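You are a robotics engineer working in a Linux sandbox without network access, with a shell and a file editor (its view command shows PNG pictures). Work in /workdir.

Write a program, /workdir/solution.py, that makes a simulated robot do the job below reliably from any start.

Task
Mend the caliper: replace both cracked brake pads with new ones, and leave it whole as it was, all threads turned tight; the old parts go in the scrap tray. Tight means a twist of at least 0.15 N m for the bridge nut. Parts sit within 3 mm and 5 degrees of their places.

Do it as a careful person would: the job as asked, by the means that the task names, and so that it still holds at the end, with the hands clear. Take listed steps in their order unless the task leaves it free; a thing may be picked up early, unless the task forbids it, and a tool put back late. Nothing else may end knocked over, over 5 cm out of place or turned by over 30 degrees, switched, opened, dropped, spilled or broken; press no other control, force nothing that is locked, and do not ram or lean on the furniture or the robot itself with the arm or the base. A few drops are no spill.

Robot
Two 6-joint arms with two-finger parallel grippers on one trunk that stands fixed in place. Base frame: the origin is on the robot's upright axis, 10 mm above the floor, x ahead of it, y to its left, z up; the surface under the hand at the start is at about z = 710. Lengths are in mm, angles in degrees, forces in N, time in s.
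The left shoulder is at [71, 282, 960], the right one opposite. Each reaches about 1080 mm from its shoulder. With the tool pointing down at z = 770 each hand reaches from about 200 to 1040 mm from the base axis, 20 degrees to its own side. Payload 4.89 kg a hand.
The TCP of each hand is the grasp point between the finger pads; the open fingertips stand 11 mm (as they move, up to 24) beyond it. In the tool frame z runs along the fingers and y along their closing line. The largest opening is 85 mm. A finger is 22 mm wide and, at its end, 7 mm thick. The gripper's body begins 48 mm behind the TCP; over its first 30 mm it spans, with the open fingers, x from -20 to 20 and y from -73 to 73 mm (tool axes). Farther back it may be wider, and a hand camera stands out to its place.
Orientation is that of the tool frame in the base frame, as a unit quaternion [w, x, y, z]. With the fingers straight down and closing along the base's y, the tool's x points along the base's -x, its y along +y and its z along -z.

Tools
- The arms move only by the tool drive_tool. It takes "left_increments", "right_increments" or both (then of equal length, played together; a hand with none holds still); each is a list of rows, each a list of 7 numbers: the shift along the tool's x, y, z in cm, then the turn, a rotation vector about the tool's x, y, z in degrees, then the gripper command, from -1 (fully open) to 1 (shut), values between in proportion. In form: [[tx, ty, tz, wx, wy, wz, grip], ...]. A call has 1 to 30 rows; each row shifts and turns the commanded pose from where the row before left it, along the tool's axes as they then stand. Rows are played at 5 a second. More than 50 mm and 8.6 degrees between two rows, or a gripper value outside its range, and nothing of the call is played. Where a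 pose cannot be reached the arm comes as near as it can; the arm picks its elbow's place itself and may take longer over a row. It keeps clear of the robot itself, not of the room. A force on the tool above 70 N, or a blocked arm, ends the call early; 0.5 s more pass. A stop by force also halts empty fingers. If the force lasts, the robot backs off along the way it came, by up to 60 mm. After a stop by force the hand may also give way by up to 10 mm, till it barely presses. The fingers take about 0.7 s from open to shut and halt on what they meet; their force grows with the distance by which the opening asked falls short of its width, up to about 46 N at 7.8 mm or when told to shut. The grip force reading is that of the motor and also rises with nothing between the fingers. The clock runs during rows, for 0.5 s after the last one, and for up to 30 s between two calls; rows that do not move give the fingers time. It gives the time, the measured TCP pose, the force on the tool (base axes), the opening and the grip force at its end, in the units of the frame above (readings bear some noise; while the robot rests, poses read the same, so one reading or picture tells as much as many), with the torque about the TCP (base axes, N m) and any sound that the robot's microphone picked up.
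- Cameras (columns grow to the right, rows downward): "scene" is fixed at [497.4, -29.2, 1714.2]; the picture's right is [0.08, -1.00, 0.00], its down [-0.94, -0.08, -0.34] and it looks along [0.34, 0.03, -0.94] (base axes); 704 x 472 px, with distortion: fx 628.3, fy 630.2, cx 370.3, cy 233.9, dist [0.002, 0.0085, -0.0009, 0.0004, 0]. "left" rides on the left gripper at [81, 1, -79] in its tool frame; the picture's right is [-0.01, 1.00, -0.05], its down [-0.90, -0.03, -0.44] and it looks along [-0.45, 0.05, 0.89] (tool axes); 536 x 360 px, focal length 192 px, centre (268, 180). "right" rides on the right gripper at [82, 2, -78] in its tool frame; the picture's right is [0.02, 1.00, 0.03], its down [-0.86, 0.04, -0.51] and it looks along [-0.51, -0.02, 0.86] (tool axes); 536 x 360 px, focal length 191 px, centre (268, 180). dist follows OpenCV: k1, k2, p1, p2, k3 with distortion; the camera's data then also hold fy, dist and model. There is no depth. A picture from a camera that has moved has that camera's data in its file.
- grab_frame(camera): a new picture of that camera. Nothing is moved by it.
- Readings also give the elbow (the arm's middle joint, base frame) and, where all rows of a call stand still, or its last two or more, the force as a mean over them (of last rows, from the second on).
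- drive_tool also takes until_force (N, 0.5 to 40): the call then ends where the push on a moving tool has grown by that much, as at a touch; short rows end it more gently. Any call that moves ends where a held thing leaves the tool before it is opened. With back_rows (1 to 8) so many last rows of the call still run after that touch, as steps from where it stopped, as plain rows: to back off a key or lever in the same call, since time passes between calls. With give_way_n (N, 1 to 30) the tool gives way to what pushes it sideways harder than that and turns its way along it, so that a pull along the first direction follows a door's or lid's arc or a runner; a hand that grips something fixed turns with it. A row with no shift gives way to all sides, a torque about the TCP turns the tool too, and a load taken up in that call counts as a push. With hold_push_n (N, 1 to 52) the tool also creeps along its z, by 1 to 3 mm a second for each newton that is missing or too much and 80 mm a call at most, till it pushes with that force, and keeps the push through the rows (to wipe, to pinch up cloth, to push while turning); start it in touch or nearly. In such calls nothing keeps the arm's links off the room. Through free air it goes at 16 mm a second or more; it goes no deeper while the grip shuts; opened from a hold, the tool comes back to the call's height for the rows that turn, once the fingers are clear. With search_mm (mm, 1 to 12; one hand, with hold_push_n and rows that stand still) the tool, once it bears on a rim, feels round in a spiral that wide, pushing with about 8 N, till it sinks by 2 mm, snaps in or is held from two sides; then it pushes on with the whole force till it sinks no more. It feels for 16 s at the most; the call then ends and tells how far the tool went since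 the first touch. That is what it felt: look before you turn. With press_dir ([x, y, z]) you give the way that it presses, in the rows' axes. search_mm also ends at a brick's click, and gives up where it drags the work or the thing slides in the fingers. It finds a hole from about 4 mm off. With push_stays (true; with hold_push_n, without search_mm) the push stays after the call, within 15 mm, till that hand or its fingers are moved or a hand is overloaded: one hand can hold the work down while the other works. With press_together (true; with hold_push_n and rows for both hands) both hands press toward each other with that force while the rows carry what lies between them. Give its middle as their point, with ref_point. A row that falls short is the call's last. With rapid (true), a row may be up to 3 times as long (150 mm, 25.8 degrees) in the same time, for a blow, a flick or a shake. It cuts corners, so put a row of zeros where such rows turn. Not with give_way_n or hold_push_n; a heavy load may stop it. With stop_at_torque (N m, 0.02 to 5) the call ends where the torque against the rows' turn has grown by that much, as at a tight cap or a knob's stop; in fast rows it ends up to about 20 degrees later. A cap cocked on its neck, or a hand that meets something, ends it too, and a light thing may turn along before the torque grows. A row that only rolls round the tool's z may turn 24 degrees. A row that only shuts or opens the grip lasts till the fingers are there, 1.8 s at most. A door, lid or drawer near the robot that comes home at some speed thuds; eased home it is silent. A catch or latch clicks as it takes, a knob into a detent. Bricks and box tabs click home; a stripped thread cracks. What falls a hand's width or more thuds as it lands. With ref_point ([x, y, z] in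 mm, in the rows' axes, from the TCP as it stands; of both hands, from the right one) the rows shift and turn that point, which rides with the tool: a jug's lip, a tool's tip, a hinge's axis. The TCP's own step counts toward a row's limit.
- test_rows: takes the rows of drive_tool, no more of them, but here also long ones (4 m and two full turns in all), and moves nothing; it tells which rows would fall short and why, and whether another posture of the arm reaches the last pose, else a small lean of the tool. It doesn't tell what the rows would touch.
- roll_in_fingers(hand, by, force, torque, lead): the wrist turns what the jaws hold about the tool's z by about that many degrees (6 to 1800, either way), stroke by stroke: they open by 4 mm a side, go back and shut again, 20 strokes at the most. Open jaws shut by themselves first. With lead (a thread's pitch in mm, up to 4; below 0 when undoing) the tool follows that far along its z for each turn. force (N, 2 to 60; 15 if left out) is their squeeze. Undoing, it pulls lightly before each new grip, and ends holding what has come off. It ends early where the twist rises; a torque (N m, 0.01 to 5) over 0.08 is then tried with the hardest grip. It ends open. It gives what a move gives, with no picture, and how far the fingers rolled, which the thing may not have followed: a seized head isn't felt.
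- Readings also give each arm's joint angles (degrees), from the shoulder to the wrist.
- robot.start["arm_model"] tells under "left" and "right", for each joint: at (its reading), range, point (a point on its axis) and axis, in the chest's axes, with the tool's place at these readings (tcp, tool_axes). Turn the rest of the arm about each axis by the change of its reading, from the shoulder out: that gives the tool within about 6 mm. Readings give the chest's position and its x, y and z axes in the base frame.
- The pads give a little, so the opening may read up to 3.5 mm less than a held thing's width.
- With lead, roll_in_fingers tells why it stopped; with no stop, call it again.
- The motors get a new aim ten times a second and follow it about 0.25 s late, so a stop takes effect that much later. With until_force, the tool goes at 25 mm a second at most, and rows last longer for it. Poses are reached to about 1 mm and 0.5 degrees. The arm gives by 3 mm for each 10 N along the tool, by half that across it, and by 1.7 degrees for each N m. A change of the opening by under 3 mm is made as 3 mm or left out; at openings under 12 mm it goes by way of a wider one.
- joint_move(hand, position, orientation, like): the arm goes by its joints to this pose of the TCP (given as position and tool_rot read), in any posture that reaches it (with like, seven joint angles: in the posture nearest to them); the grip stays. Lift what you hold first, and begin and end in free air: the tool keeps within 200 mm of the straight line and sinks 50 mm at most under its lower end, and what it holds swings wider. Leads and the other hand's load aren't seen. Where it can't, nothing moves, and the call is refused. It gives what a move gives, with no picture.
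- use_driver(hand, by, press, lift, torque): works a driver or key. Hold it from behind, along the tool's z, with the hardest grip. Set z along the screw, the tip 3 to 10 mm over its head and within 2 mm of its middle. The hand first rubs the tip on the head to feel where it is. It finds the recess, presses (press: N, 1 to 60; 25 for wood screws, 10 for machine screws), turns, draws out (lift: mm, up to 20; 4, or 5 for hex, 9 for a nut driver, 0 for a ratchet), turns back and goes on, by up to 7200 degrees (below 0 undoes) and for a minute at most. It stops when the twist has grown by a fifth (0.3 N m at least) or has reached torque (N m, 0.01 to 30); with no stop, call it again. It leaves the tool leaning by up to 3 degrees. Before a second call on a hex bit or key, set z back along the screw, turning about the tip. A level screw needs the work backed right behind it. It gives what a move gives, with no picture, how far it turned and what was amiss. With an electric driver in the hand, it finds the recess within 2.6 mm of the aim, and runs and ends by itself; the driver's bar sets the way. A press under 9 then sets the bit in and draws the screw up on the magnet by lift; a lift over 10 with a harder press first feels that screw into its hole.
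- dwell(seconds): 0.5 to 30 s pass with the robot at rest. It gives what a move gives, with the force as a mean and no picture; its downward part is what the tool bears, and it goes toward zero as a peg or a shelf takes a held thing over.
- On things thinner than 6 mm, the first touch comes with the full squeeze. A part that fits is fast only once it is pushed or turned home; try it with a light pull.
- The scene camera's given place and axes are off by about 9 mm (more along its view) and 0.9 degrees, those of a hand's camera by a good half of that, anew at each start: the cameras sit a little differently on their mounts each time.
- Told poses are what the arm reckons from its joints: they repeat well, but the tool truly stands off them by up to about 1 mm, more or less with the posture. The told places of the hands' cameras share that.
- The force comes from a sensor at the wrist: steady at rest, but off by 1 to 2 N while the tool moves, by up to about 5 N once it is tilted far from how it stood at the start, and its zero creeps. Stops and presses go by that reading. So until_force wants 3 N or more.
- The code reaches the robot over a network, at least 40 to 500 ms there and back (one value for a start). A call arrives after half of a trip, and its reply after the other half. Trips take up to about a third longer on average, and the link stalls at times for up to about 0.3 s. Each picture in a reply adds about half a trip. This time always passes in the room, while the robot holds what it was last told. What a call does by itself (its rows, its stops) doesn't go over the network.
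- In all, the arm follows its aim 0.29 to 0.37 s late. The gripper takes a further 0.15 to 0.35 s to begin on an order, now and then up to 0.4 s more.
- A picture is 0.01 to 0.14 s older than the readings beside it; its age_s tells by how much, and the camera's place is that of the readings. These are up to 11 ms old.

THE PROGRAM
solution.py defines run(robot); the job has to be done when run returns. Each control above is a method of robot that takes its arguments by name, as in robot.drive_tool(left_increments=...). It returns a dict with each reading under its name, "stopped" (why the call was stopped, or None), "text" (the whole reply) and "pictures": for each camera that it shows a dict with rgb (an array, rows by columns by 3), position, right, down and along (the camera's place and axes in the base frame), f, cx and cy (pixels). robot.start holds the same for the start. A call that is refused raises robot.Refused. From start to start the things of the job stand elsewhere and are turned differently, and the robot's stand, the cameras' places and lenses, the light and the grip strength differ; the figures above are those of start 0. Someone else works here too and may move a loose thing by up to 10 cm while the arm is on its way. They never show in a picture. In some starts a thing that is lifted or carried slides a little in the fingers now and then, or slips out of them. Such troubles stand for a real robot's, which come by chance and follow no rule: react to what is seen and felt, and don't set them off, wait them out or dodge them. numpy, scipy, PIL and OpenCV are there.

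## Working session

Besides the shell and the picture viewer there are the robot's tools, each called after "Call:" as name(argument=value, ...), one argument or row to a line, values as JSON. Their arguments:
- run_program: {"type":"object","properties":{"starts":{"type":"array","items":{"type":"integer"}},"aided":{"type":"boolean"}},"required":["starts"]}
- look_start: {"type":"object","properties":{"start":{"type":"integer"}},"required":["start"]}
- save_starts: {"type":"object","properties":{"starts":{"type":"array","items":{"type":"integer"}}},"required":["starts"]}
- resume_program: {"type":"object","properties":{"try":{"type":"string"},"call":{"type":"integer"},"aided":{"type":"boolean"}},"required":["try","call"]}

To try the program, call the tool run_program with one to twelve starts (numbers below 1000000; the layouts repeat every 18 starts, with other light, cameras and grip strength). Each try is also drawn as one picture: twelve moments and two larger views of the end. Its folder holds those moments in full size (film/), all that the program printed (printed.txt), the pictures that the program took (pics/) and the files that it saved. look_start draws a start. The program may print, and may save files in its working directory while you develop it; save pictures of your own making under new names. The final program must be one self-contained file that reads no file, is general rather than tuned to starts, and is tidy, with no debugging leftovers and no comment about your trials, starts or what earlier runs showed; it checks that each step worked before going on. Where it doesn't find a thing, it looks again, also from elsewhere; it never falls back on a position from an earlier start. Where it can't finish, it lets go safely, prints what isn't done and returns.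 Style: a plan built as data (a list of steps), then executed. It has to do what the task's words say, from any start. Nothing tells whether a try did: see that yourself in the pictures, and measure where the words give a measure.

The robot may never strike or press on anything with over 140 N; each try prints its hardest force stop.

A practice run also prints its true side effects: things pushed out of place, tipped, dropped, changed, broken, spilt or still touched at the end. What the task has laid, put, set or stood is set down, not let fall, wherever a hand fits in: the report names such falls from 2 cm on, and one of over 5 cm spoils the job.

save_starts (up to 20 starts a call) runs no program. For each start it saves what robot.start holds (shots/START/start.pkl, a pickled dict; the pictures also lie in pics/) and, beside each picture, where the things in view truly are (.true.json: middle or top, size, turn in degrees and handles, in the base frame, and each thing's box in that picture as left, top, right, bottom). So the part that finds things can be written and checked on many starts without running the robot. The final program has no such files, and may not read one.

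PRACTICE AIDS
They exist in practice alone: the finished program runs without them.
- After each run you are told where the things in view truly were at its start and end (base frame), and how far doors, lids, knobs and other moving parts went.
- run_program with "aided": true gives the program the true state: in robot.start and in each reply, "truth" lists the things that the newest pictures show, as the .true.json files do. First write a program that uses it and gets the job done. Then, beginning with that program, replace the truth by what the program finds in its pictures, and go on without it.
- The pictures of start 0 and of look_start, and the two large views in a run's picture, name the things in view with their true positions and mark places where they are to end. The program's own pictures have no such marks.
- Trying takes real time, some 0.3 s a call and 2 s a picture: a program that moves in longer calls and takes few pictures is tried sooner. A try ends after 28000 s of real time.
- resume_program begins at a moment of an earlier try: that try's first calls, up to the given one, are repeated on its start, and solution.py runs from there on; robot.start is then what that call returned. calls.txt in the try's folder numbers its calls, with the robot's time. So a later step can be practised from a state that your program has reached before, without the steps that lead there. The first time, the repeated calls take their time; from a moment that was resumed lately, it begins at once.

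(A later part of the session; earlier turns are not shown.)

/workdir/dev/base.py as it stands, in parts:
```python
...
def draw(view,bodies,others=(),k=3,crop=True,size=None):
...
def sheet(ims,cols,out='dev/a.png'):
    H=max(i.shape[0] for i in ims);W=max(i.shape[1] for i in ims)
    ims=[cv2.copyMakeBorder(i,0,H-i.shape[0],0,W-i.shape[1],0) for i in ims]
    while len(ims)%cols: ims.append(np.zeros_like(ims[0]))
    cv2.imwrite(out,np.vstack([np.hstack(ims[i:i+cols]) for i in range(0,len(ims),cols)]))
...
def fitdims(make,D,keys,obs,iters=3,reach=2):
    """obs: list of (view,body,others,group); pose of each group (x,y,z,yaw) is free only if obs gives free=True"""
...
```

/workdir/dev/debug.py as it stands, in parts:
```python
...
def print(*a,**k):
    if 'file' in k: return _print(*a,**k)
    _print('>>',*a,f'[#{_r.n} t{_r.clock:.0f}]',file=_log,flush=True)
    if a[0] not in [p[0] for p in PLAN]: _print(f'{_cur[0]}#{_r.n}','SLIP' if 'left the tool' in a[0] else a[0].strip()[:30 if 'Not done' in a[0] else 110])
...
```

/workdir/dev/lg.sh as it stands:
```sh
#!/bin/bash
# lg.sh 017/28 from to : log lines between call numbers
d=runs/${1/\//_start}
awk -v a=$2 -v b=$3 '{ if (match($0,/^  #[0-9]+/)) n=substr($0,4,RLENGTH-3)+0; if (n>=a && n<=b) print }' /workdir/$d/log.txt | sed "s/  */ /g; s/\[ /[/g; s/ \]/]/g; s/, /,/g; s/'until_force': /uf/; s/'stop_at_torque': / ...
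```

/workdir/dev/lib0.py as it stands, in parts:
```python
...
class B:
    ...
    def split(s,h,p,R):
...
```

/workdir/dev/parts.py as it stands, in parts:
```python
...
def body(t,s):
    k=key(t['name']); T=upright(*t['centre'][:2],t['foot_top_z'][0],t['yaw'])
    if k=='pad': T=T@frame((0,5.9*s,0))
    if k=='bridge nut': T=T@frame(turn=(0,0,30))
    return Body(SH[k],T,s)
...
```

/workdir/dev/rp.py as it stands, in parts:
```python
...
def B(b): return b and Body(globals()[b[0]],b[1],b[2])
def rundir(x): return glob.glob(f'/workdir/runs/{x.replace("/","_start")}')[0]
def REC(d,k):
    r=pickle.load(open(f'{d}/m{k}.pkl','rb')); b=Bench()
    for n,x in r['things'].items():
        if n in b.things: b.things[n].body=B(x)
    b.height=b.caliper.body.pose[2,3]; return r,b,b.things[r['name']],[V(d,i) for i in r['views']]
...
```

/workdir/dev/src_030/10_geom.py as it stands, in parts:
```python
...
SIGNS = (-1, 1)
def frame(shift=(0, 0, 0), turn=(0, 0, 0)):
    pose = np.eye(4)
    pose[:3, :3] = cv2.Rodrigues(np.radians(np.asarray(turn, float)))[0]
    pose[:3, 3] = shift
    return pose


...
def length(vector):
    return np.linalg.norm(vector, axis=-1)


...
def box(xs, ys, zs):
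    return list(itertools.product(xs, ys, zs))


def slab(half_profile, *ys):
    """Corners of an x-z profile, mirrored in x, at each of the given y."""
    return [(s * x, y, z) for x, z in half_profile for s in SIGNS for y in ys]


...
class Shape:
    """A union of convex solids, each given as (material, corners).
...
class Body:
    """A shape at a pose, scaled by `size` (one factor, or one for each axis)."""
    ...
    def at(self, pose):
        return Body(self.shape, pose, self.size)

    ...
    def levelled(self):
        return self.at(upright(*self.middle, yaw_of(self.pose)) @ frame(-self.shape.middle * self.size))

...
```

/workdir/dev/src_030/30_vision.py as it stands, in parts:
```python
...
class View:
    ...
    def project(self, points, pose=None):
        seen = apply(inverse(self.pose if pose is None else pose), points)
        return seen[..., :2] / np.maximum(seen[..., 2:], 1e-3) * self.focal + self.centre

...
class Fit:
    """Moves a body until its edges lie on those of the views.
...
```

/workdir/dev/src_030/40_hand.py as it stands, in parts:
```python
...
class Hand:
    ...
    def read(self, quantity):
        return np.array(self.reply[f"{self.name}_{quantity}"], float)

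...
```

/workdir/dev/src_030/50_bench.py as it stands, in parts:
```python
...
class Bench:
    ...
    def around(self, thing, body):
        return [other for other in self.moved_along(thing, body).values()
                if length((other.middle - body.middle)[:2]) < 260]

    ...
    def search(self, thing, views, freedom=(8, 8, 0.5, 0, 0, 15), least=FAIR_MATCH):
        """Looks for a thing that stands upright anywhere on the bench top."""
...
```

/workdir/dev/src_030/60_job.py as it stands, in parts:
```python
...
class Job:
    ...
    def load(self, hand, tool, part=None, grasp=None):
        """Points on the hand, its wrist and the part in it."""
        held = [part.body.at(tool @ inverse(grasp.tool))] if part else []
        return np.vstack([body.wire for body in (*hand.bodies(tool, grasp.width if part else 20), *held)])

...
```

```bash
cd /workdir && cat dev/base.py | head -40; dev/lg.sh 030/51 296 331 210| grep -v "^ #" ; python dev/rp.py 4 380 030/51:m3,m74,m75,m78,f78
```

```text
import pickle,glob,sys,json,time
for _f in sorted(glob.glob('/workdir/src/*.py')): exec(compile(open(_f).read(),_f,'exec'))
np.set_printoptions(suppress=True,precision=2,linewidth=200)
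def toolpose(r,h):
    q=r[h+'_tool_rot']; T=frame(r[h+'_position']); T[:3,:3]=Rotation.from_quat([*q[1:],q[0]]).as_matrix(); return T
def draw(view,bodies,others=(),k=3,crop=True,size=None):
    im=cv2.resize(np.clip((view.rgb if view.drawing is view.rgb else view.rgb*.7+view.drawing)[:,:,::-1],0,255).astype(np.uint8),None,fx=k,fy=k,interpolation=cv2.INTER_CUBIC); A=[]
    for b in bodies:
        P,N,_=view.outline(b,[o for o in [*bodies,*others] if o is not b])
        if not len(P): continue
        px=view.project(b.world(P)); off,st=view.edges_near(px,N,1.5); A.append(px)
        for p,o,s in zip(px,off,st): cv2.circle(im,tuple(np.round(((p+.5)*k-.5)*16).astype(int)),14,(0,255,0) if abs(o)<.9 and s>7 else (255,0,255),-1,cv2.LINE_AA,4)
    if crop and A:
        A=np.vstack(A); a=np.maximum(A.min(0)-10,0).astype(int)*k; b=(A.max(0)+10).astype(int)*k; im=im[a[1]:b[1],a[0]:b[0]]
    if size: f=size/max(im.shape[:2]); im=cv2.resize(im,None,fx=f,fy=f,interpolation=cv2.INTER_AREA)
    return im
def sheet(ims,cols,out='dev/a.png'):
    H=max(i.shape[0] for i in ims);W=max(i.shape[1] for i in ims)
    ims=[cv2.copyMakeBorder(i,0,H-i.shape[0],0,W-i.shape[1],0) for i in ims]
    while len(ims)%cols: ims.append(np.zeros_like(ims[0]))
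    cv2.imwrite(out,np.vstack([np.hstack(ims[i:i+cols]) for i in range(0,len(ims),cols)]))
def mounts(start):
    st=pickle.load(open(start,'rb')); return {h:inverse(toolpose(st,h))@camera_pose(st['pictures'][h]) for h in ('left','right')}
def loadview(f,M,w=85,corr=np.eye(4)):
    r=pickle.load(open(f,'rb')); (h,p),=r['pictures'].items(); C=camera_pose(p); T=C@inverse(M.get(h,frame((0,0,500))))
    v=View(p,C@corr,[Body(gripper_shape(w),T)],None); v.tool=T; v.raw=r; return v
def truth(r,name): return [t for t in r['truth'] if t['name']==name and 'centre' in t]
def fitdims(make,D,keys,obs,iters=3,reach=2):
    """obs: list of (view,body,others,group); pose of each group (x,y,z,yaw) is free only if obs gives free=True"""
    for it in range(iters):
        S=make(D); Ss=[]
        for k in keys:
            S2=make({**D,k:D[k]+1e-3})
            E1,E2=S.edges.reshape(-1,3),np.unique(S2.edges.reshape(-1,3),axis=0)
            from scipy.spatial import cKDTree
            d,i=cKDTree(E2).query(E1); Ss.append(np.where(d[:,None]<.01,(E2[i]-E1)/1e-3,0).reshape(-1,2,3))
        A=np.eye(len(keys))*.3; bb=np.zeros(len(keys)); res=[]
        for v,b,o in obs:
            b.shape=S; P,N,_=v.outline(b,o)
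            if not len(P): continue
 m61 rack v[297] ok [0.96] [2.1 -0.1 -0.2 0 0 -0.1] err [0.5 -1 2.8] yaw 0.0 tilt 0.0/0
 m62 far new pad v[297] ok [0.85] [0.7 -0.1 -1 0 0 0.1] err [0.7 0.2 2] yaw 0.1 tilt 0.3/0
 m63 far new pad v[299] ok [0.89] [-2.1 0.3 0.2 0 0 -0.1] err [1 2.3 2.2] yaw -0.0 tilt 0.3/0
 m64 far new pad v[297,299] ok [0.83] [0.3 -0.2 -0.1 0 0 0] err [0.8 2 2.1] yaw 0.0 tilt 0.3/0
 m65 check_grasp far new pad v[306] ok [0.77] [0.5 0.5 -0.2 0.2 -0.5 0.2] err [0.6 1.1 2.5] yaw 0.0 tilt 0.7/0
 m66 check_grasp far new pad v[306] ok [0.85,0.85,0.88,0.88,0.78,0.82,0.76,0.78,0.7,0.71,0.82,0.83,0.82,0.81,0.85,0.86] [1.1 0.4 -3.6 0.5 2.1 -0.1] err [0.9 -1 -0.9] yaw -0.3 tilt 2.2/0
 m67 caliper v[306] ok [0.94] [0 0.1 0.2 0 0 0.1] err [0.1 -0.6 -0.1] yaw -0.2 tilt 0.0/0
 m68 caliper v[312] ok [0.93] [0.1 -0.3 0.1 0 0 0] err [-0.2 -0.8 -0] yaw -0.2 tilt 0.0/0
 m69 far new pad v[312] ok [0.91] [-0.5 -0.4 0 0 0 0.5] err [-0.1 -0.2 0.7] yaw 0.3 tilt 0.0/0
>> fit the near new pad [#312 t693]
 m70 rack v[314] ok [1.0] [-0.4 -0.3 0.3 0 0 -0] err [0.8 -1.3 3.1] yaw 0.0 tilt 0.0/0
 m71 near new pad v[314] ok [0.82] [-0.3 -0.1 -1 0 0 -0] err [0.2 -1 2.4] yaw -0.2 tilt 0.2/0
 m72 near new pad v[316] ok [0.84] [2.8 -0.2 0.1 0 0 0.5] err [0.1 -3.9 2.5] yaw 0.3 tilt 0.2/0 BAD
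 m73 near new pad v[314,316] ok [0.77] [-0.8 0.1 -0.6 0 0 -0.2] err [0.1 -3.1 1.9] yaw 0.1 tilt 0.2/0
 m74 check_grasp near new pad v[324] ok [0.81] [-1.3 0.5 -0.2 0.2 1.1 -0.2] err [-0.5 1.1 2.4] yaw -0.5 tilt 1.1/0
 m75 check_grasp near new pad v[324] ok [0.86,0.84,0.83,0.85,0.71,0.77,0.84,0.81,0.8,0.81,0.83,0.81,0.79,0.8,0.93] [-1.5 0.4 -2.6 0.2 -3 -0.1] err [0.1 -1.5 -0.1] yaw -0.4 tilt 3.0/0
 m76 caliper v[324] ok [0.91] [-0.1 -0.1 -0.2 0 0 -0.1] err [-0.3 -0.7 -0.2] yaw -0.3 tilt 0.0/0
 m77 caliper v[330] ok [0.93] [0 0.2 0.4 0 0 0] err [-0.2 -0.7 0.1] yaw -0.3 tilt 0.0/0
 m78 near new pad v[330] ok [0.97] [2.5 0.4 0.1 0 0 -0.3] err [-0.6 1.5 3.3] yaw -0.6 tilt 0.0/0
>> the near new pad does not sit in its place [#330 t734]
```

View /workdir/dev/a.png

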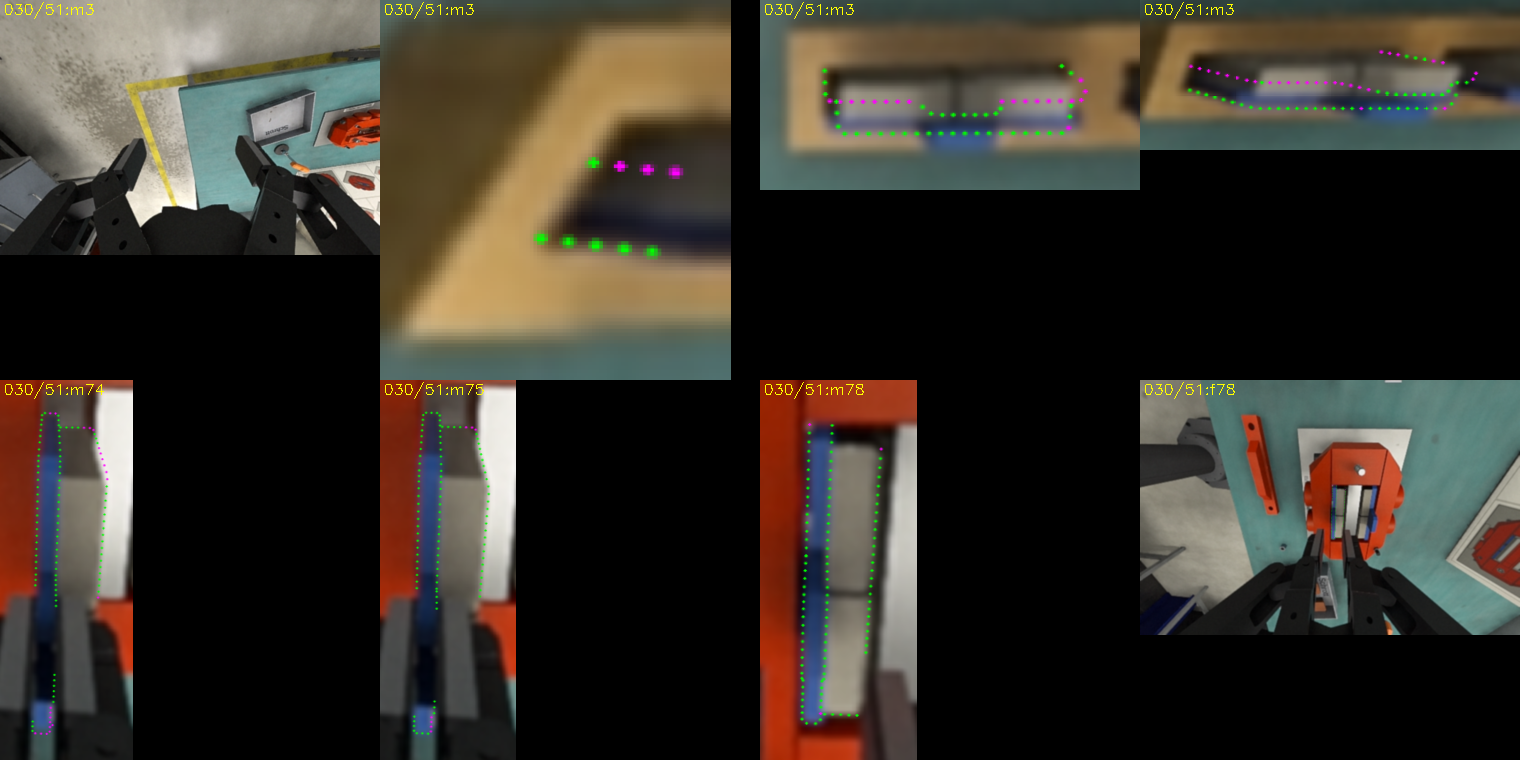

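```bash
cd /workdir && cat > dev/errs.py <<'E'
import sys,re,glob,numpy as np
np.set_printoptions(suppress=True,precision=1,linewidth=220)
for d in sorted(glob.glob(f'/workdir/runs/{sys.argv[1]}_start*')):
    L=open(d+'/log.txt').read().split('\n'); out=[]
    c=[l for l in L if l.startswith('  cal left')][-1]; s=float(re.search(r'\] (\d\.\d+) err',c).group(1))
    def first(p,k=0):
        m=[l for l in L if re.search(p,l) and ' ok ' in l and 'err' in l]
        return np.array(re.search(r'err \[(.*?)\]',m[k]).group(1).split(),float)[2] if m else np.nan
    print(d[-2:],f'{s:.3f} cal',re.search(r'err \[(.*?)\]',c).group(1).split()[2],*[f"{n} {first(p,k)}" for n,p,k in (('tray','search tray',0),('rack','search rack',0),('padrack',r'm\d+ +far new pad',0),('nut0',r'm\d+ +left nut',0),('nutpark',r'm\d+ +left nut',3),('br0',r'm\d+ +bridge',0),('brpark',r'm\d+ +bridge',3),('oldpad',r'm\d+ +near old pad',0),('newseat',r'm\d+ +far new pad',-1),('newseat2',r'm\d+ +near new pad',-1))])
E
python dev/errs.py 030
```

```text
36 0.929 cal -0.3 tray 1.0 rack 1.1 padrack 1.0 nut0 0.5 nutpark 0.8 br0 0.7 brpark -0.1 oldpad 1.0 newseat 0.6 newseat2 2.5
38 0.963 cal 0.7 tray 0.7 rack -0.2 padrack -1.4 nut0 1.2 nutpark 1.4 br0 -0.8 brpark -1.2 oldpad -0.4 newseat 1.1 newseat2 0.8
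41 0.961 cal -0.2 tray 3.2 rack -0.1 padrack -1.0 nut0 -0.2 nutpark 0.1 br0 -1.8 brpark -1.5 oldpad -0.5 newseat -3.5 newseat2 -0.2
43 0.967 cal 0. tray 2.3 rack 1.4 padrack 1.7 nut0 1.3 nutpark 1.0 br0 0.6 brpark -0.7 oldpad 0.9 newseat 2.4 newseat2 0.8
45 0.985 cal -1. tray -0.7 rack -0.5 padrack -1.2 nut0 -0.1 nutpark -0.7 br0 -1.0 brpark -1.2 oldpad 0.0 newseat 1.4 newseat2 -1.2
46 0.947 cal 0.1 tray 0.4 rack 0.5 padrack -0.6 nut0 0.4 nutpark 0.3 br0 -0.6 brpark -0.7 oldpad -0.2 newseat -0.6 newseat2 -0.8
47 0.935 cal -0.6 tray -0.5 rack -0.9 padrack -1.4 nut0 0.2 nutpark -0.5 br0 -0.5 brpark -0.9 oldpad -0.2 newseat -0.3 newseat2 3.6
48 1.004 cal -0.6 tray 0.9 rack 1.3 padrack -0.4 nut0 0.2 nutpark -0.6 br0 -0.8 brpark -0.5 oldpad -0.6 newseat -0.1 newseat2 1.4
49 1.005 cal -0.2 tray 0.9 rack 0.6 padrack -0.2 nut0 0.6 nutpark 0.9 br0 -0.5 brpark -0.1 oldpad 0.2 newseat 2.6 newseat2 2.1
50 0.952 cal -0.1 tray 1.1 rack 1.2 padrack -0.4 nut0 0.6 nutpark -0.0 br0 -0.3 brpark 0.1 oldpad 0.7 newseat 2.2 newseat2 -0.1
51 0.925 cal -0.1 tray 2.8 rack 2.2 padrack 3.2 nut0 0.5 nutpark 0.3 br0 0.6 brpark 0.4 oldpad 0.3 newseat 0.7 newseat2 3.3
53 0.966 cal -1.2 tray 0.4 rack 0.3 padrack -1.1 nut0 -0.9 nutpark -0.4 br0 -0.9 brpark -1.4 oldpad -1.2 newseat -1.4 newseat2 -2.4
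```

```bash
cd /workdir && dev/lg.sh 030/53 236 262 150| grep -v "^ #" | head -9; dev/lg.sh 030/45 296 312 150 | head -16; dev/lg.sh 030/46 296 312 150 | head -14;  python dev/rp.py 6 330 030/53:m50,m52,m53,m54 030/41:m71,m73,m74 030/49:m53,m65,m71
```

```text
 m45 check_grasp far old pad v[238] NO [0.58] err [-0.8 3.4 3.7] yaw -0.7 tilt 41.7/41 BAD
 m46 check_grasp far old pad v[238] ok [0.81,0.86,0.83,0.85,0.67,0.7,0.77,0.85,0.6,0.66,0.78,0.76,0.77,0.72,0.81,0.84] [-2.8 -1 -7.6 -0.7 0.6 0.2] err
 m47 tray v[238] ok [0.93] [-0.8 -0.6 -1.1 0 0 -0.2] err [0.9 0.1 -1.2] yaw -0.1 tilt 0.0/0
 m48 tray v[252] ok [0.96] [1.1 0.7 1.1 0 0 0.2] err [0.4 1.3 -0.1] yaw 0.1 tilt 0.0/0
 m49 lay_down far old pad v[252] ok [0.97] [-2.2 -1.5 2.5 -1.6 2 -0.1] err [1 -1.3 -3] yaw -0.1 tilt 88.4/90
>> fit the far new pad [#252 t582]
 m50 rack v[254] ok [1.0] [-0.3 0.5 -0.1 0 0 0] err [-0.7 0.1 0.2] yaw 0.5 tilt 0.0/0
 m51 far new pad v[254] ok [0.86] [0 0.2 -0.4 0 0 -0.6] err [0.3 0.2 -1.5] yaw 0.4 tilt 0.5/0
 m52 far new pad v[256] NO [0.64] err [0.3 0.2 -1.5] yaw 0.4 tilt 0.5/0
 #296 t693 l n4 d[-14.4 -4.2 12.8] wz6 g0 p [773.8,66.0,885.4] F [-0.1,0.3,-3.2] Mz 0.01 w 4.8 50.6 
 m60 check_grasp near new pad v[297] NO [0.61] err [-0.8 1.2 8.9] yaw 0.3 tilt 0.2/1 BAD
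 m61 check_grasp near new pad v[297] ok [0.76,0.85,0.64,0.85,0.78,0.79,0.73,0.84,0.71,0.76,0.77,0.8,0.65,0.82,0.83,0.93] [1.4 0.7 -8.5 0.5 -5.5 0] err
 m62 caliper v[297] ok [0.9] [0 -0.2 -0.3 0 0 -0.1] err [-1.1 -0.5 -1] yaw -0.2 tilt 0.0/0
 #298 t696 l n5 d[7 -0.4 -2.7] g0 p [773.0,73.0,888.5] F [0.0,0.3,-3.6] Mz -0.01 w 4.8 51.2 
 #299 t699 l n30 d[7.3 -0.6 74.9] g0 {uf4} p [773.5,73.3,860.3] F [-0.3,0.6,-3.5] Mz 0.01 w 4.8 51.0 stopped in row 14 (left hand): the force on the t
 #300 t700 l n2 g0 p [773.5,73.3,860.5] F [-0.1,0.5,-3.7] Mz 0.01 w 4.8 50.5 
 #301 t703 l n8 d[-3.1 0.3 -31.6] g0 {uf30} p [772.5,72.8,892.7] F [0.0,0.0,-3.6] Mz 0.01 w 4.8 50.5 
 m63 check_grasp near new pad v[302] ok [0.85] [-0.2 -0.3 -0.3 -0.1 0.2 0.2] err [-0.5 -1 0.4] yaw 0.1 tilt 0.5/5
 m64 check_grasp near new pad v[302] NO [0.87,0.86,0.76,0.85,0.82,0.81,0.65,0.78,0.66,0.65,0.77,0.84,0.81,0.79,0.85,0.77] err [-0.5 -1 0.4] yaw 0.1 ti
 m65 caliper v[302] ok [0.9] [0.1 0.2 -0.1 0 0 -0] err [-0.9 -0.5 -1.1] yaw -0.2 tilt 0.0/0
 #303 t706 l n3 d[0.8 0 4.2] g0 p [772.5,72.6,888.3] F [0.1,0.3,-3.4] Mz 0.0 w 4.8 50.6 
 #304 t709 l n30 d[7 -0.5 74.9] g0 {uf4} p [772.7,72.8,860.6] F [0.0,0.3,-3.7] Mz 0.0 w 4.8 50.3 stopped in row 13 (left hand): the force on the tool 
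 #305 t710 l n2 g0 p [772.7,72.9,860.4] F [0.0,0.0,-3.4] Mz 0.0 w 4.8 50.3 
 #306 t713 l n9 d[-3 0.2 -31.9] g0 {uf30} p [773.0,72.9,892.2] F [0.1,0.2,-4.1] Mz -0.02 w 4.8 50.5 
 m66 check_grasp near new pad v[307] ok [0.87] [-0.2 0 -0.2 0.2 0.2 0.4] err [-0.8 -1.5 -0.2] yaw 0.7 tilt 0.3/4
 #296 t655 l n2 g0 p [758.9,174.1,847.5] F [0.0,2.8,0.5] Mz -0.01 w 4.8 88.9 
 #297 t656 l n1 d[-0.7 0.3 0.1] g0 p [758.6,174.2,847.5] F [1.6,2.9,0.3] Mz 0.0 w 4.8 88.9 
 #298 t657 l n15 d[3.1 0 29.5] g0 {uf4} p [758.7,174.3,847.0] F [1.1,1.2,-2.1] Mz 0.01 w 4.8 88.7 stopped in row 3 (left hand): the force on the tool 
 #299 t659 l n2 g0 p [758.5,174.4,847.0] F [2.0,2.4,-2.2] Mz 0.0 w 4.8 88.8 
 #300 t660 l n1 d[-0.7 -0.4 0.1] g0 p [758.6,174.3,847.0] F [1.1,0.9,-2.0] Mz 0.0 w 4.8 88.5 
 #301 t661 l n15 d[3 0 29] g0 {uf4} p [758.9,174.4,846.9] F [0.6,0.5,-1.2] Mz 0.03 w 4.8 89.0 stopped in row 3 (left hand): the force on the tool chan
 #302 t662 l n2 g0 p [759.0,174.4,846.9] F [0.3,0.6,-1.9] Mz 0.01 w 4.8 88.3 
 #303 t666 l n13 d[-5.2 -0.1 -50.2] g0 {uf30} p [758.6,175.1,897.6] F [1.0,0.5,-1.2] Mz 0.01 w 4.8 88.8 
 m69 check_grasp near new pad v[304] ok [0.92] [0.1 0 -0.1 0 -0.1 0] err [-0.4 1.7 0.3] yaw 0.1 tilt 0.2/6
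 m70 caliper v[304] ok [0.92] [-0.2 0 0 0 0 0] err [-0.2 0.4 -0.1] yaw 0.1 tilt 0.0/0
 #305 t667 l n3 d[2.2 0 3.9] g0 p [758.4,173.0,893.7] F [0.2,0.5,-1.2] Mz 0.0 w 4.8 89.0 
 #306 t671 l n30 d[7.7 0 75.3] g0 {uf4} p [758.8,172.9,857.4] F [0.9,1.8,-1.5] Mz 0.02 w 4.8 88.6 stopped in row 17 (left hand): the force on the tool
 #307 t672 l n2 g0 p [758.8,172.8,857.6] F [1.1,2.5,-0.9] Mz 0.01 w 4.8 88.5 
 #308 t673 l n1 d[-0.8 -0.2 0.1] g0 p [758.8,172.8,857.6] F [1.2,2.5,-1.0] Mz 0.01 w 4.8 88.5 
```

View /workdir/dev/a.png

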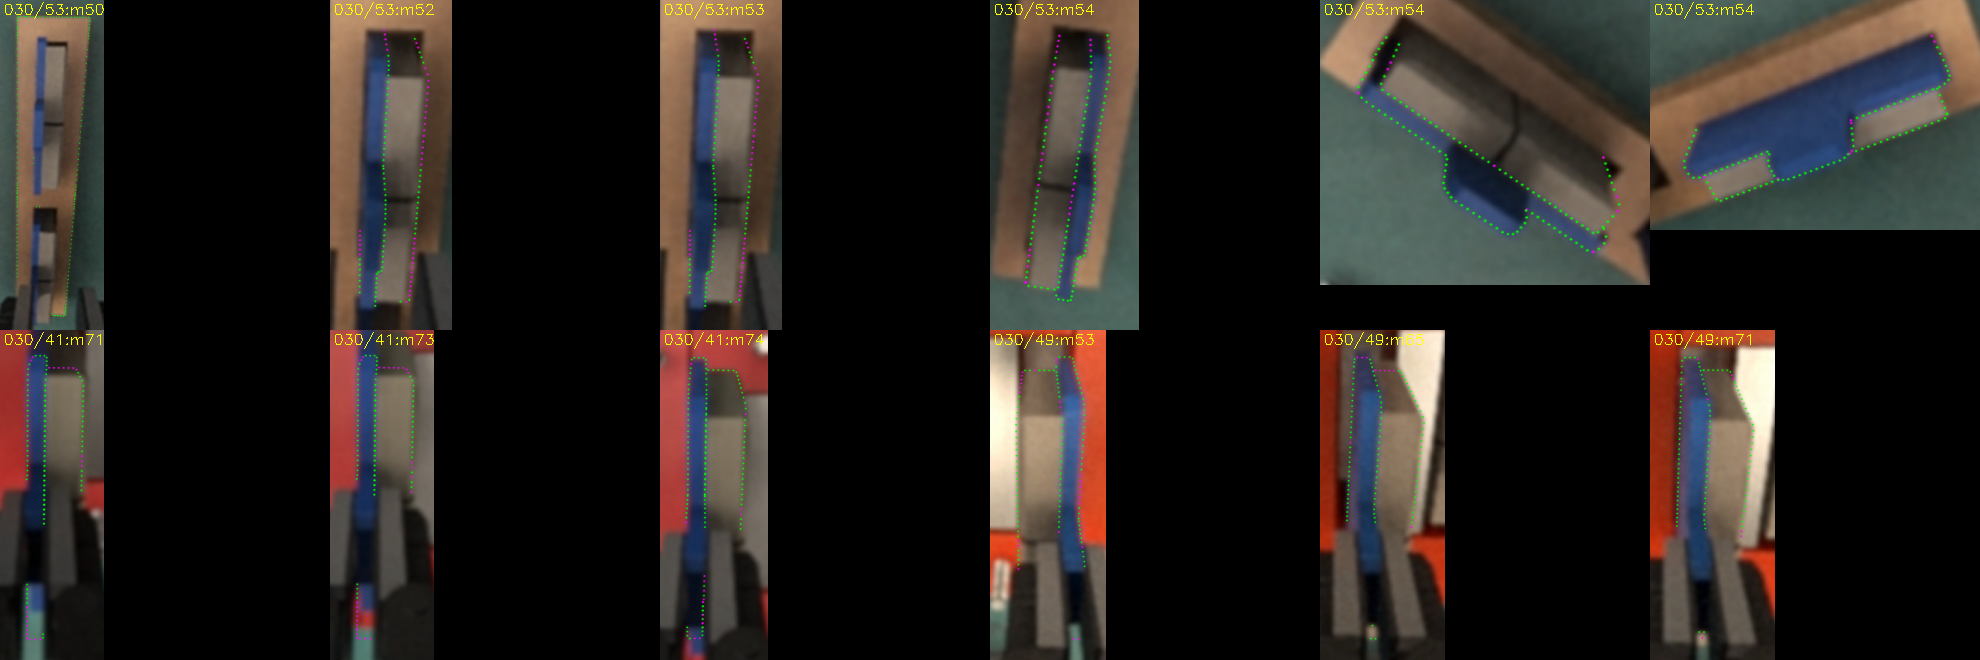

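```bash
cd /workdir && cat > dev/t2.py <<'E'
exec(open('/workdir/dev/rp.py').read())
for d in sorted(glob.glob('/workdir/runs/030_start*')):
    S={}
    for k in range(1,70,3):
        r=pickle.load(open(f'{d}/m{k}.pkl','rb'))
        for t in r['truth']:
            if 'size' in t: S.setdefault(t['name'],t['size'])
    s=r['things']['caliper'][2][0]
    print(d[-2:],round(s,3),[S.get(n) for n in ('brake caliper','new brake pad','cracked brake pad','pad rack','caliper bridge','pad spring','bridge nut')])
print([t for t in r['truth'] if 'pad' in t['name']][:1])
E
python dev/t2.py | sed 's/\.0,/,/g; s/\.0\]/]/g; s/, /,/g'
```

```text
36 0.929 [[214,158,91],[84,16,69],[84,16,69],[214,41,22],[153,20,26],[149,39,11],[12,14,10]]
38 0.963 [[222,164,94],[87,16,71],[87,16,71],[222,42,23],[158,21,27],[154,40,12],[13,14,11]]
41 0.961 [[222,164,94],[87,16,71],[87,16,71],[222,42,23],[158,21,27],[154,40,12],[13,14,11]]
43 0.967 [[223,165,95],[87,17,72],[87,17,72],[223,43,23],[159,21,27],[155,41,12],[13,15,11]]
45 0.985 [[227,168,97],[89,17,73],[89,17,73],[227,44,24],[162,22,28],[158,42,12],[13,15,11]]
46 0.947 [[219,162,93],[86,16,70],[86,16,70],[219,42,23],[156,21,27],[152,40,11],[12,14,10]]
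47 0.935 [[216,160,92],[85,16,70],[85,16,70],[216,41,23],[154,21,26],[151,40,11],[12,14,10]]
48 1.004 [[232,172,99],[91,17,75],[91,17,75],[232,44,24],[165,22,28],[161,42,12],[13,15,11]]
49 1.005 [[231,171,99],[90,17,74],[90,17,74],[231,44,24],[165,22,28],[161,42,12],[13,15,11]]
50 0.952 [[220,163,94],[86,16,71],[86,16,71],[220,42,23],[157,21,27],[153,40,11],[12,14,11]]
51 0.925 [[214,158,91],[84,16,69],[84,16,69],[214,41,22],[153,20,26],[149,39,11],[12,14,10]]
53 0.966 [[223,165,95],[87,16,72],[87,16,72],[223,43,23],[159,21,27],[155,41,12],[13,15,11]]
[{'name': 'new brake pad','centre': [665,389,765],'size': [87,16,72],'yaw': -116,'tilt': 0,'foot_top_z': [729,801],'handles': [[671,387,791]]}]
```

```bash
cd /workdir && cat > dev/t2.py <<'E'
exec(open('/workdir/dev/rp.py').read())
ims=[]
for x,k in (('030/49',53),('030/51',74),('030/46',69),('030/53',52),('030/47',68)):
    r,b,th,vs=REC(rundir(x),k); v=vs[0]; body=B(r['result']); px=v.project(body.points); a=(px.min(0)-8).astype(int); K=6
    raw=np.asarray(pickle.load(open(f'{rundir(x)}/v{v.id}.pkl','rb'))['picture']['rgb'])
    im=cv2.resize(raw[a[1]:a[1]+110,a[0]:a[0]+50,::-1].astype(np.uint8),None,fx=K,fy=K,interpolation=cv2.INTER_CUBIC)
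    im=np.clip(255*(im/255.)**0.7,0,255).astype(np.uint8)
    for p in px: cv2.circle(im,tuple(((p-a+.5)*K).astype(int)),2,(0,255,0),-1)
    ims.append(im)
sheet(ims,5,'/workdir/dev/a.png')
E
python dev/t2.py; sed -n 40,70p dev/base.py
```

```text
            if not len(P): continue
            px=v.project(b.world(P)); off,st=v.edges_near(px,N,reach); w=np.clip(st/7-.5,0,2)/2/(1+(off/(.5*reach))**2)**2
            a,d=S.edges[:,0],S.edges[:,1]-S.edges[:,0]
            t=np.clip(((P[:,None]-a)*d).sum(-1)/(d*d).sum(-1),0,1); e=length(P[:,None]-a-t[...,None]*d).argmin(1); t=t[np.arange(len(P)),e][:,None]
            J=np.array([((v.project(b.world(P+1e-3*(g[e,0]*(1-t)+g[e,1]*t)))-px)*N).sum(-1)/1e-3 for g in Ss])
            A+=J*w@J.T; bb+=J*w@off; res+=list(abs(off[st>7]))
        dx=np.linalg.solve(A,bb)
        for k,x in zip(keys,dx): D[k]+=x
    print({k:round(float(D[k]),2) for k in keys},'med',round(float(np.median(res)),3))
    S=make(D)
    for v,b,o in obs: b.shape=S
```

View /workdir/dev/a.png

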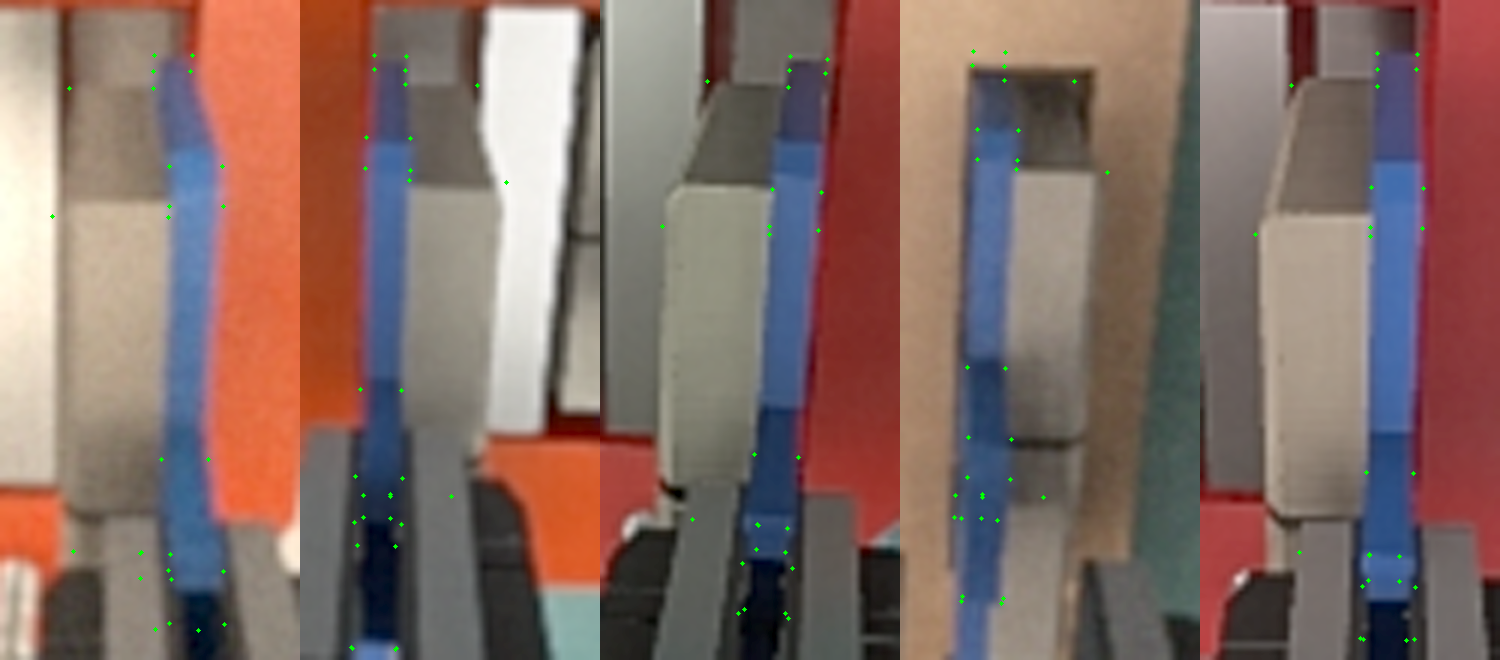

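```bash
cd /workdir && cat > dev/t2.py <<'E'
exec(open('/workdir/dev/rp.py').read())
def make(D):
    g=lambda k:D[k]
    bx,ch,cz,h,t0,t1,tx,lx,l0,l1,ly,lc,tc=[D[k] for k in 'bx ch cz h t0 t1 tx lx l0 l1 ly lc tc'.split()]
    L=[box([s*x],ys,[z]) for s in SIGNS for x,ys,z in ((bx,(-t0,t1),h-cz),(tx,(-t0,t1),h),(lx,(-ly+lc,-t0),l1))]
    return Shape([("backplate",slab([(bx-ch,0),(bx,cz),(bx,h-cz),(bx-ch,h)],-t0,t1)),("backplate",slab([(tx,h-1),(tx,74.3-tc),(tx-tc,74.3)],-t0,t1)),
      ("lining",box((-lx,lx),(-ly+lc,-t0),(l0,l1))+box((-lx+lc,lx-lc),[-ly],(l0+lc,l1-lc)))],L)
D=dict(bx=45.2,ch=3,cz=3,h=52.2,t0=2.5,t1=2.5,tx=12.3,lx=40.2,l0=2,l1=50.2,ly=14.55,lc=1.2,tc=3.5)
G=[]
for d in sorted(glob.glob('/workdir/runs/030_start*')):
    n=0
    for f in sorted(glob.glob(d+'/m*.pkl')):
        r=pickle.load(open(f,'rb'))
        if 'new pad' in r['name'] and r['ok'] and len(r['views'])<4:
            body=B(r['result']); T=[t for t in r['truth'] if t['name']=='new brake pad' and 'centre' in t]
            if not T: continue
            t=min(T,key=lambda t:length(body.middle-t['centre']))
            if t['tilt']>0 or length(body.middle-t['centre'])>6: continue
            if r['caller']=='hunt':
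                n+=1
                if n>2: continue
            _,b,th,vs=REC(d,f.split('/m')[-1][:-4]); body=body.levelled(); body=body.at(frame(t['centre']-body.middle)@body.pose)
            G.append((body,vs,b.around(th,body)))
print(len(G))
for it in range(4):
    S=make(D); obs=[]; sc=[]; e=[]
    for body,vs,o in G:
        b0=Body(S,body.pose,body.size); f=Fit(b0,vs,(.6,1,.15,0,0,1),o); obs+=[(v,f.body,o) for v in vs]; sc.append(f.score); e.append(f.state[:3])
    print(np.percentile(sc,[0,10,50]),np.mean(e,0),np.std(e,0))
    fitdims(make,D,[k for k in D if k not in('t1',)],obs,2)
E
time python dev/t2.py
```

```text
151
[0.68 0.8  0.89] [ 0.07  0.21 -0.04] [0.46 0.37 0.05]
{'bx': 44.91, 'ch': 2.32, 'cz': 3.12, 'h': 50.85, 't0': 2.48, 'tx': 12.57, 'lx': 40.12, 'l0': 0.61, 'l1': 50.03, 'ly': 14.5, 'lc': 1.99, 'tc': 4.43} med 0.192
[0.63 0.82 0.91] [ 0.07  0.18 -0.02] [0.46 0.34 0.04]
{'bx': 44.89, 'ch': 1.84, 'cz': 2.58, 'h': 50.03, 't0': 2.46, 'tx': 13.01, 'lx': 40.13, 'l0': 0.31, 'l1': 49.88, 'ly': 14.51, 'lc': 2.49, 'tc': 5.16} med 0.181
[0.67 0.83 0.92] [ 0.06  0.16 -0.01] [0.45 0.34 0.04]
{'bx': 44.91, 'ch': 1.76, 'cz': 2.45, 'h': 49.81, 't0': 2.44, 'tx': 13.33, 'lx': 40.15, 'l0': 0.13, 'l1': 49.79, 'ly': 14.52, 'lc': 2.7, 'tc': 5.65} med 0.173
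[0.67 0.84 0.92] [ 0.06  0.15 -0.  ] [0.45 0.34 0.03]
{'bx': 44.94, 'ch': 1.98, 'cz': 2.68, 'h': 49.94, 't0': 2.43, 'tx': 13.5, 'lx': 40.17, 'l0': -0.02, 'l1': 49.71, 'ly': 14.51, 'lc': 2.76, 'tc': 5.91} med 0.171
real	0m21.251s
user	0m21.172s
sys	0m0.260s
```

```bash
cd /workdir && python - <<'E'
s=open('dev/t2.py').read()
a=s.index('def make'); b=s.index('G=[]')
s=s[:a]+'''def make(D):
    bx,ch,cz,h,t0,t1,tx,lx,l0,l1,ly,lc,tc,tx2,tcz,lcx,lcz=[D[k] for k in 'bx ch cz h t0 t1 tx lx l0 l1 ly lc tc tx2 tcz lcx lcz'.split()]
    L=[box([s*x],ys,[z]) for s in SIGNS for x,ys,z in ((bx,(-t0,t1),h-cz),(tx,(-t0,t1),h),(lx,(-ly+lc,-t0),l1))]
    return Shape([("backplate",slab([(bx-ch,0),(bx,cz),(bx,h-cz),(bx-ch,h)],-t0,t1)),("backplate",slab([(tx,h),(tx2,74.3-tcz),(tx2-tc,74.3)],-t0,t1)),
      ("lining",box((-lx,lx),(-ly+lc,-t0),(l0,l1))+box((-lx+lcx,lx-lcx),[-ly],(l0+lcz,l1-lcz)))],L)
D=dict(bx=45,ch=2,cz=2.5,h=50,t0=2.5,t1=2.5,tx=13.5,lx=40.2,l0=0,l1=49.8,ly=14.55,lc=2,tc=3.5,tx2=12.3,tcz=3.5,lcx=2,lcz=2)
'''+s[b:]+'''
S=make(D); ims=[]
for x,k in (('030/53',54),('030/47',48),('030/53',49)):
    r,b,th,vs=REC(rundir(x),k); body=B(r['result']); o=b.around(th,body); f=Fit(Body(S,body.pose,body.size),vs,(1,1,1,1,1,1),o); print(f.score); ims+=[draw(v,[f.body],o,k=6,size=420) for v in vs[-2:]]
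sheet(ims,3,'/workdir/dev/a.png')
'''
open('dev/t2.py','w').write(s)
E
python dev/t2.py
```

```text
151
[0.71 0.84 0.93] [ 0.06  0.2  -0.02] [0.45 0.35 0.04]
{'bx': 44.96, 'ch': 2.23, 'cz': 2.93, 'h': 50.18, 't0': 2.48, 'tx': 13.75, 'lx': 40.19, 'l0': -0.11, 'l1': 49.69, 'ly': 14.65, 'lc': 2.23, 'tc': 3.77, 'tx2': 11.85, 'tcz': 3.49, 'lcx': 2.83, 'lcz': 3.58} med 0.172
[0.57 0.85 0.93] [ 0.05  0.17 -0.01] [0.45 0.34 0.03]
{'bx': 44.98, 'ch': 2.33, 'cz': 3.08, 'h': 50.21, 't0': 2.46, 'tx': 13.8, 'lx': 40.2, 'l0': -0.2, 'l1': 49.61, 'ly': 14.65, 'lc': 2.27, 'tc': 3.86, 'tx2': 11.81, 'tcz': 3.67, 'lcx': 3.2, 'lcz': 3.87} med 0.168
[0.62 0.84 0.93] [ 0.05  0.15 -0.  ] [0.44 0.34 0.03]
{'bx': 44.99, 'ch': 2.4, 'cz': 3.15, 'h': 50.22, 't0': 2.44, 'tx': 13.83, 'lx': 40.22, 'l0': -0.27, 'l1': 49.55, 'ly': 14.64, 'lc': 2.26, 'tc': 3.96, 'tx2': 11.81, 'tcz': 3.75, 'lcx': 3.36, 'lcz': 3.92} med 0.166
[0.66 0.84 0.93] [ 0.05  0.14 -0.  ] [0.45 0.34 0.03]
{'bx': 45.01, 'ch': 2.44, 'cz': 3.19, 'h': 50.22, 't0': 2.42, 'tx': 13.85, 'lx': 40.23, 'l0': -0.33, 'l1': 49.51, 'ly': 14.63, 'lc': 2.25, 'tc': 4.0, 'tx2': 11.8, 'tcz': 3.78, 'lcx': 3.43, 'lcz': 3.92} med 0.164
0.9107981220657277
0.9426048565121413
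0.9539473684210527
```

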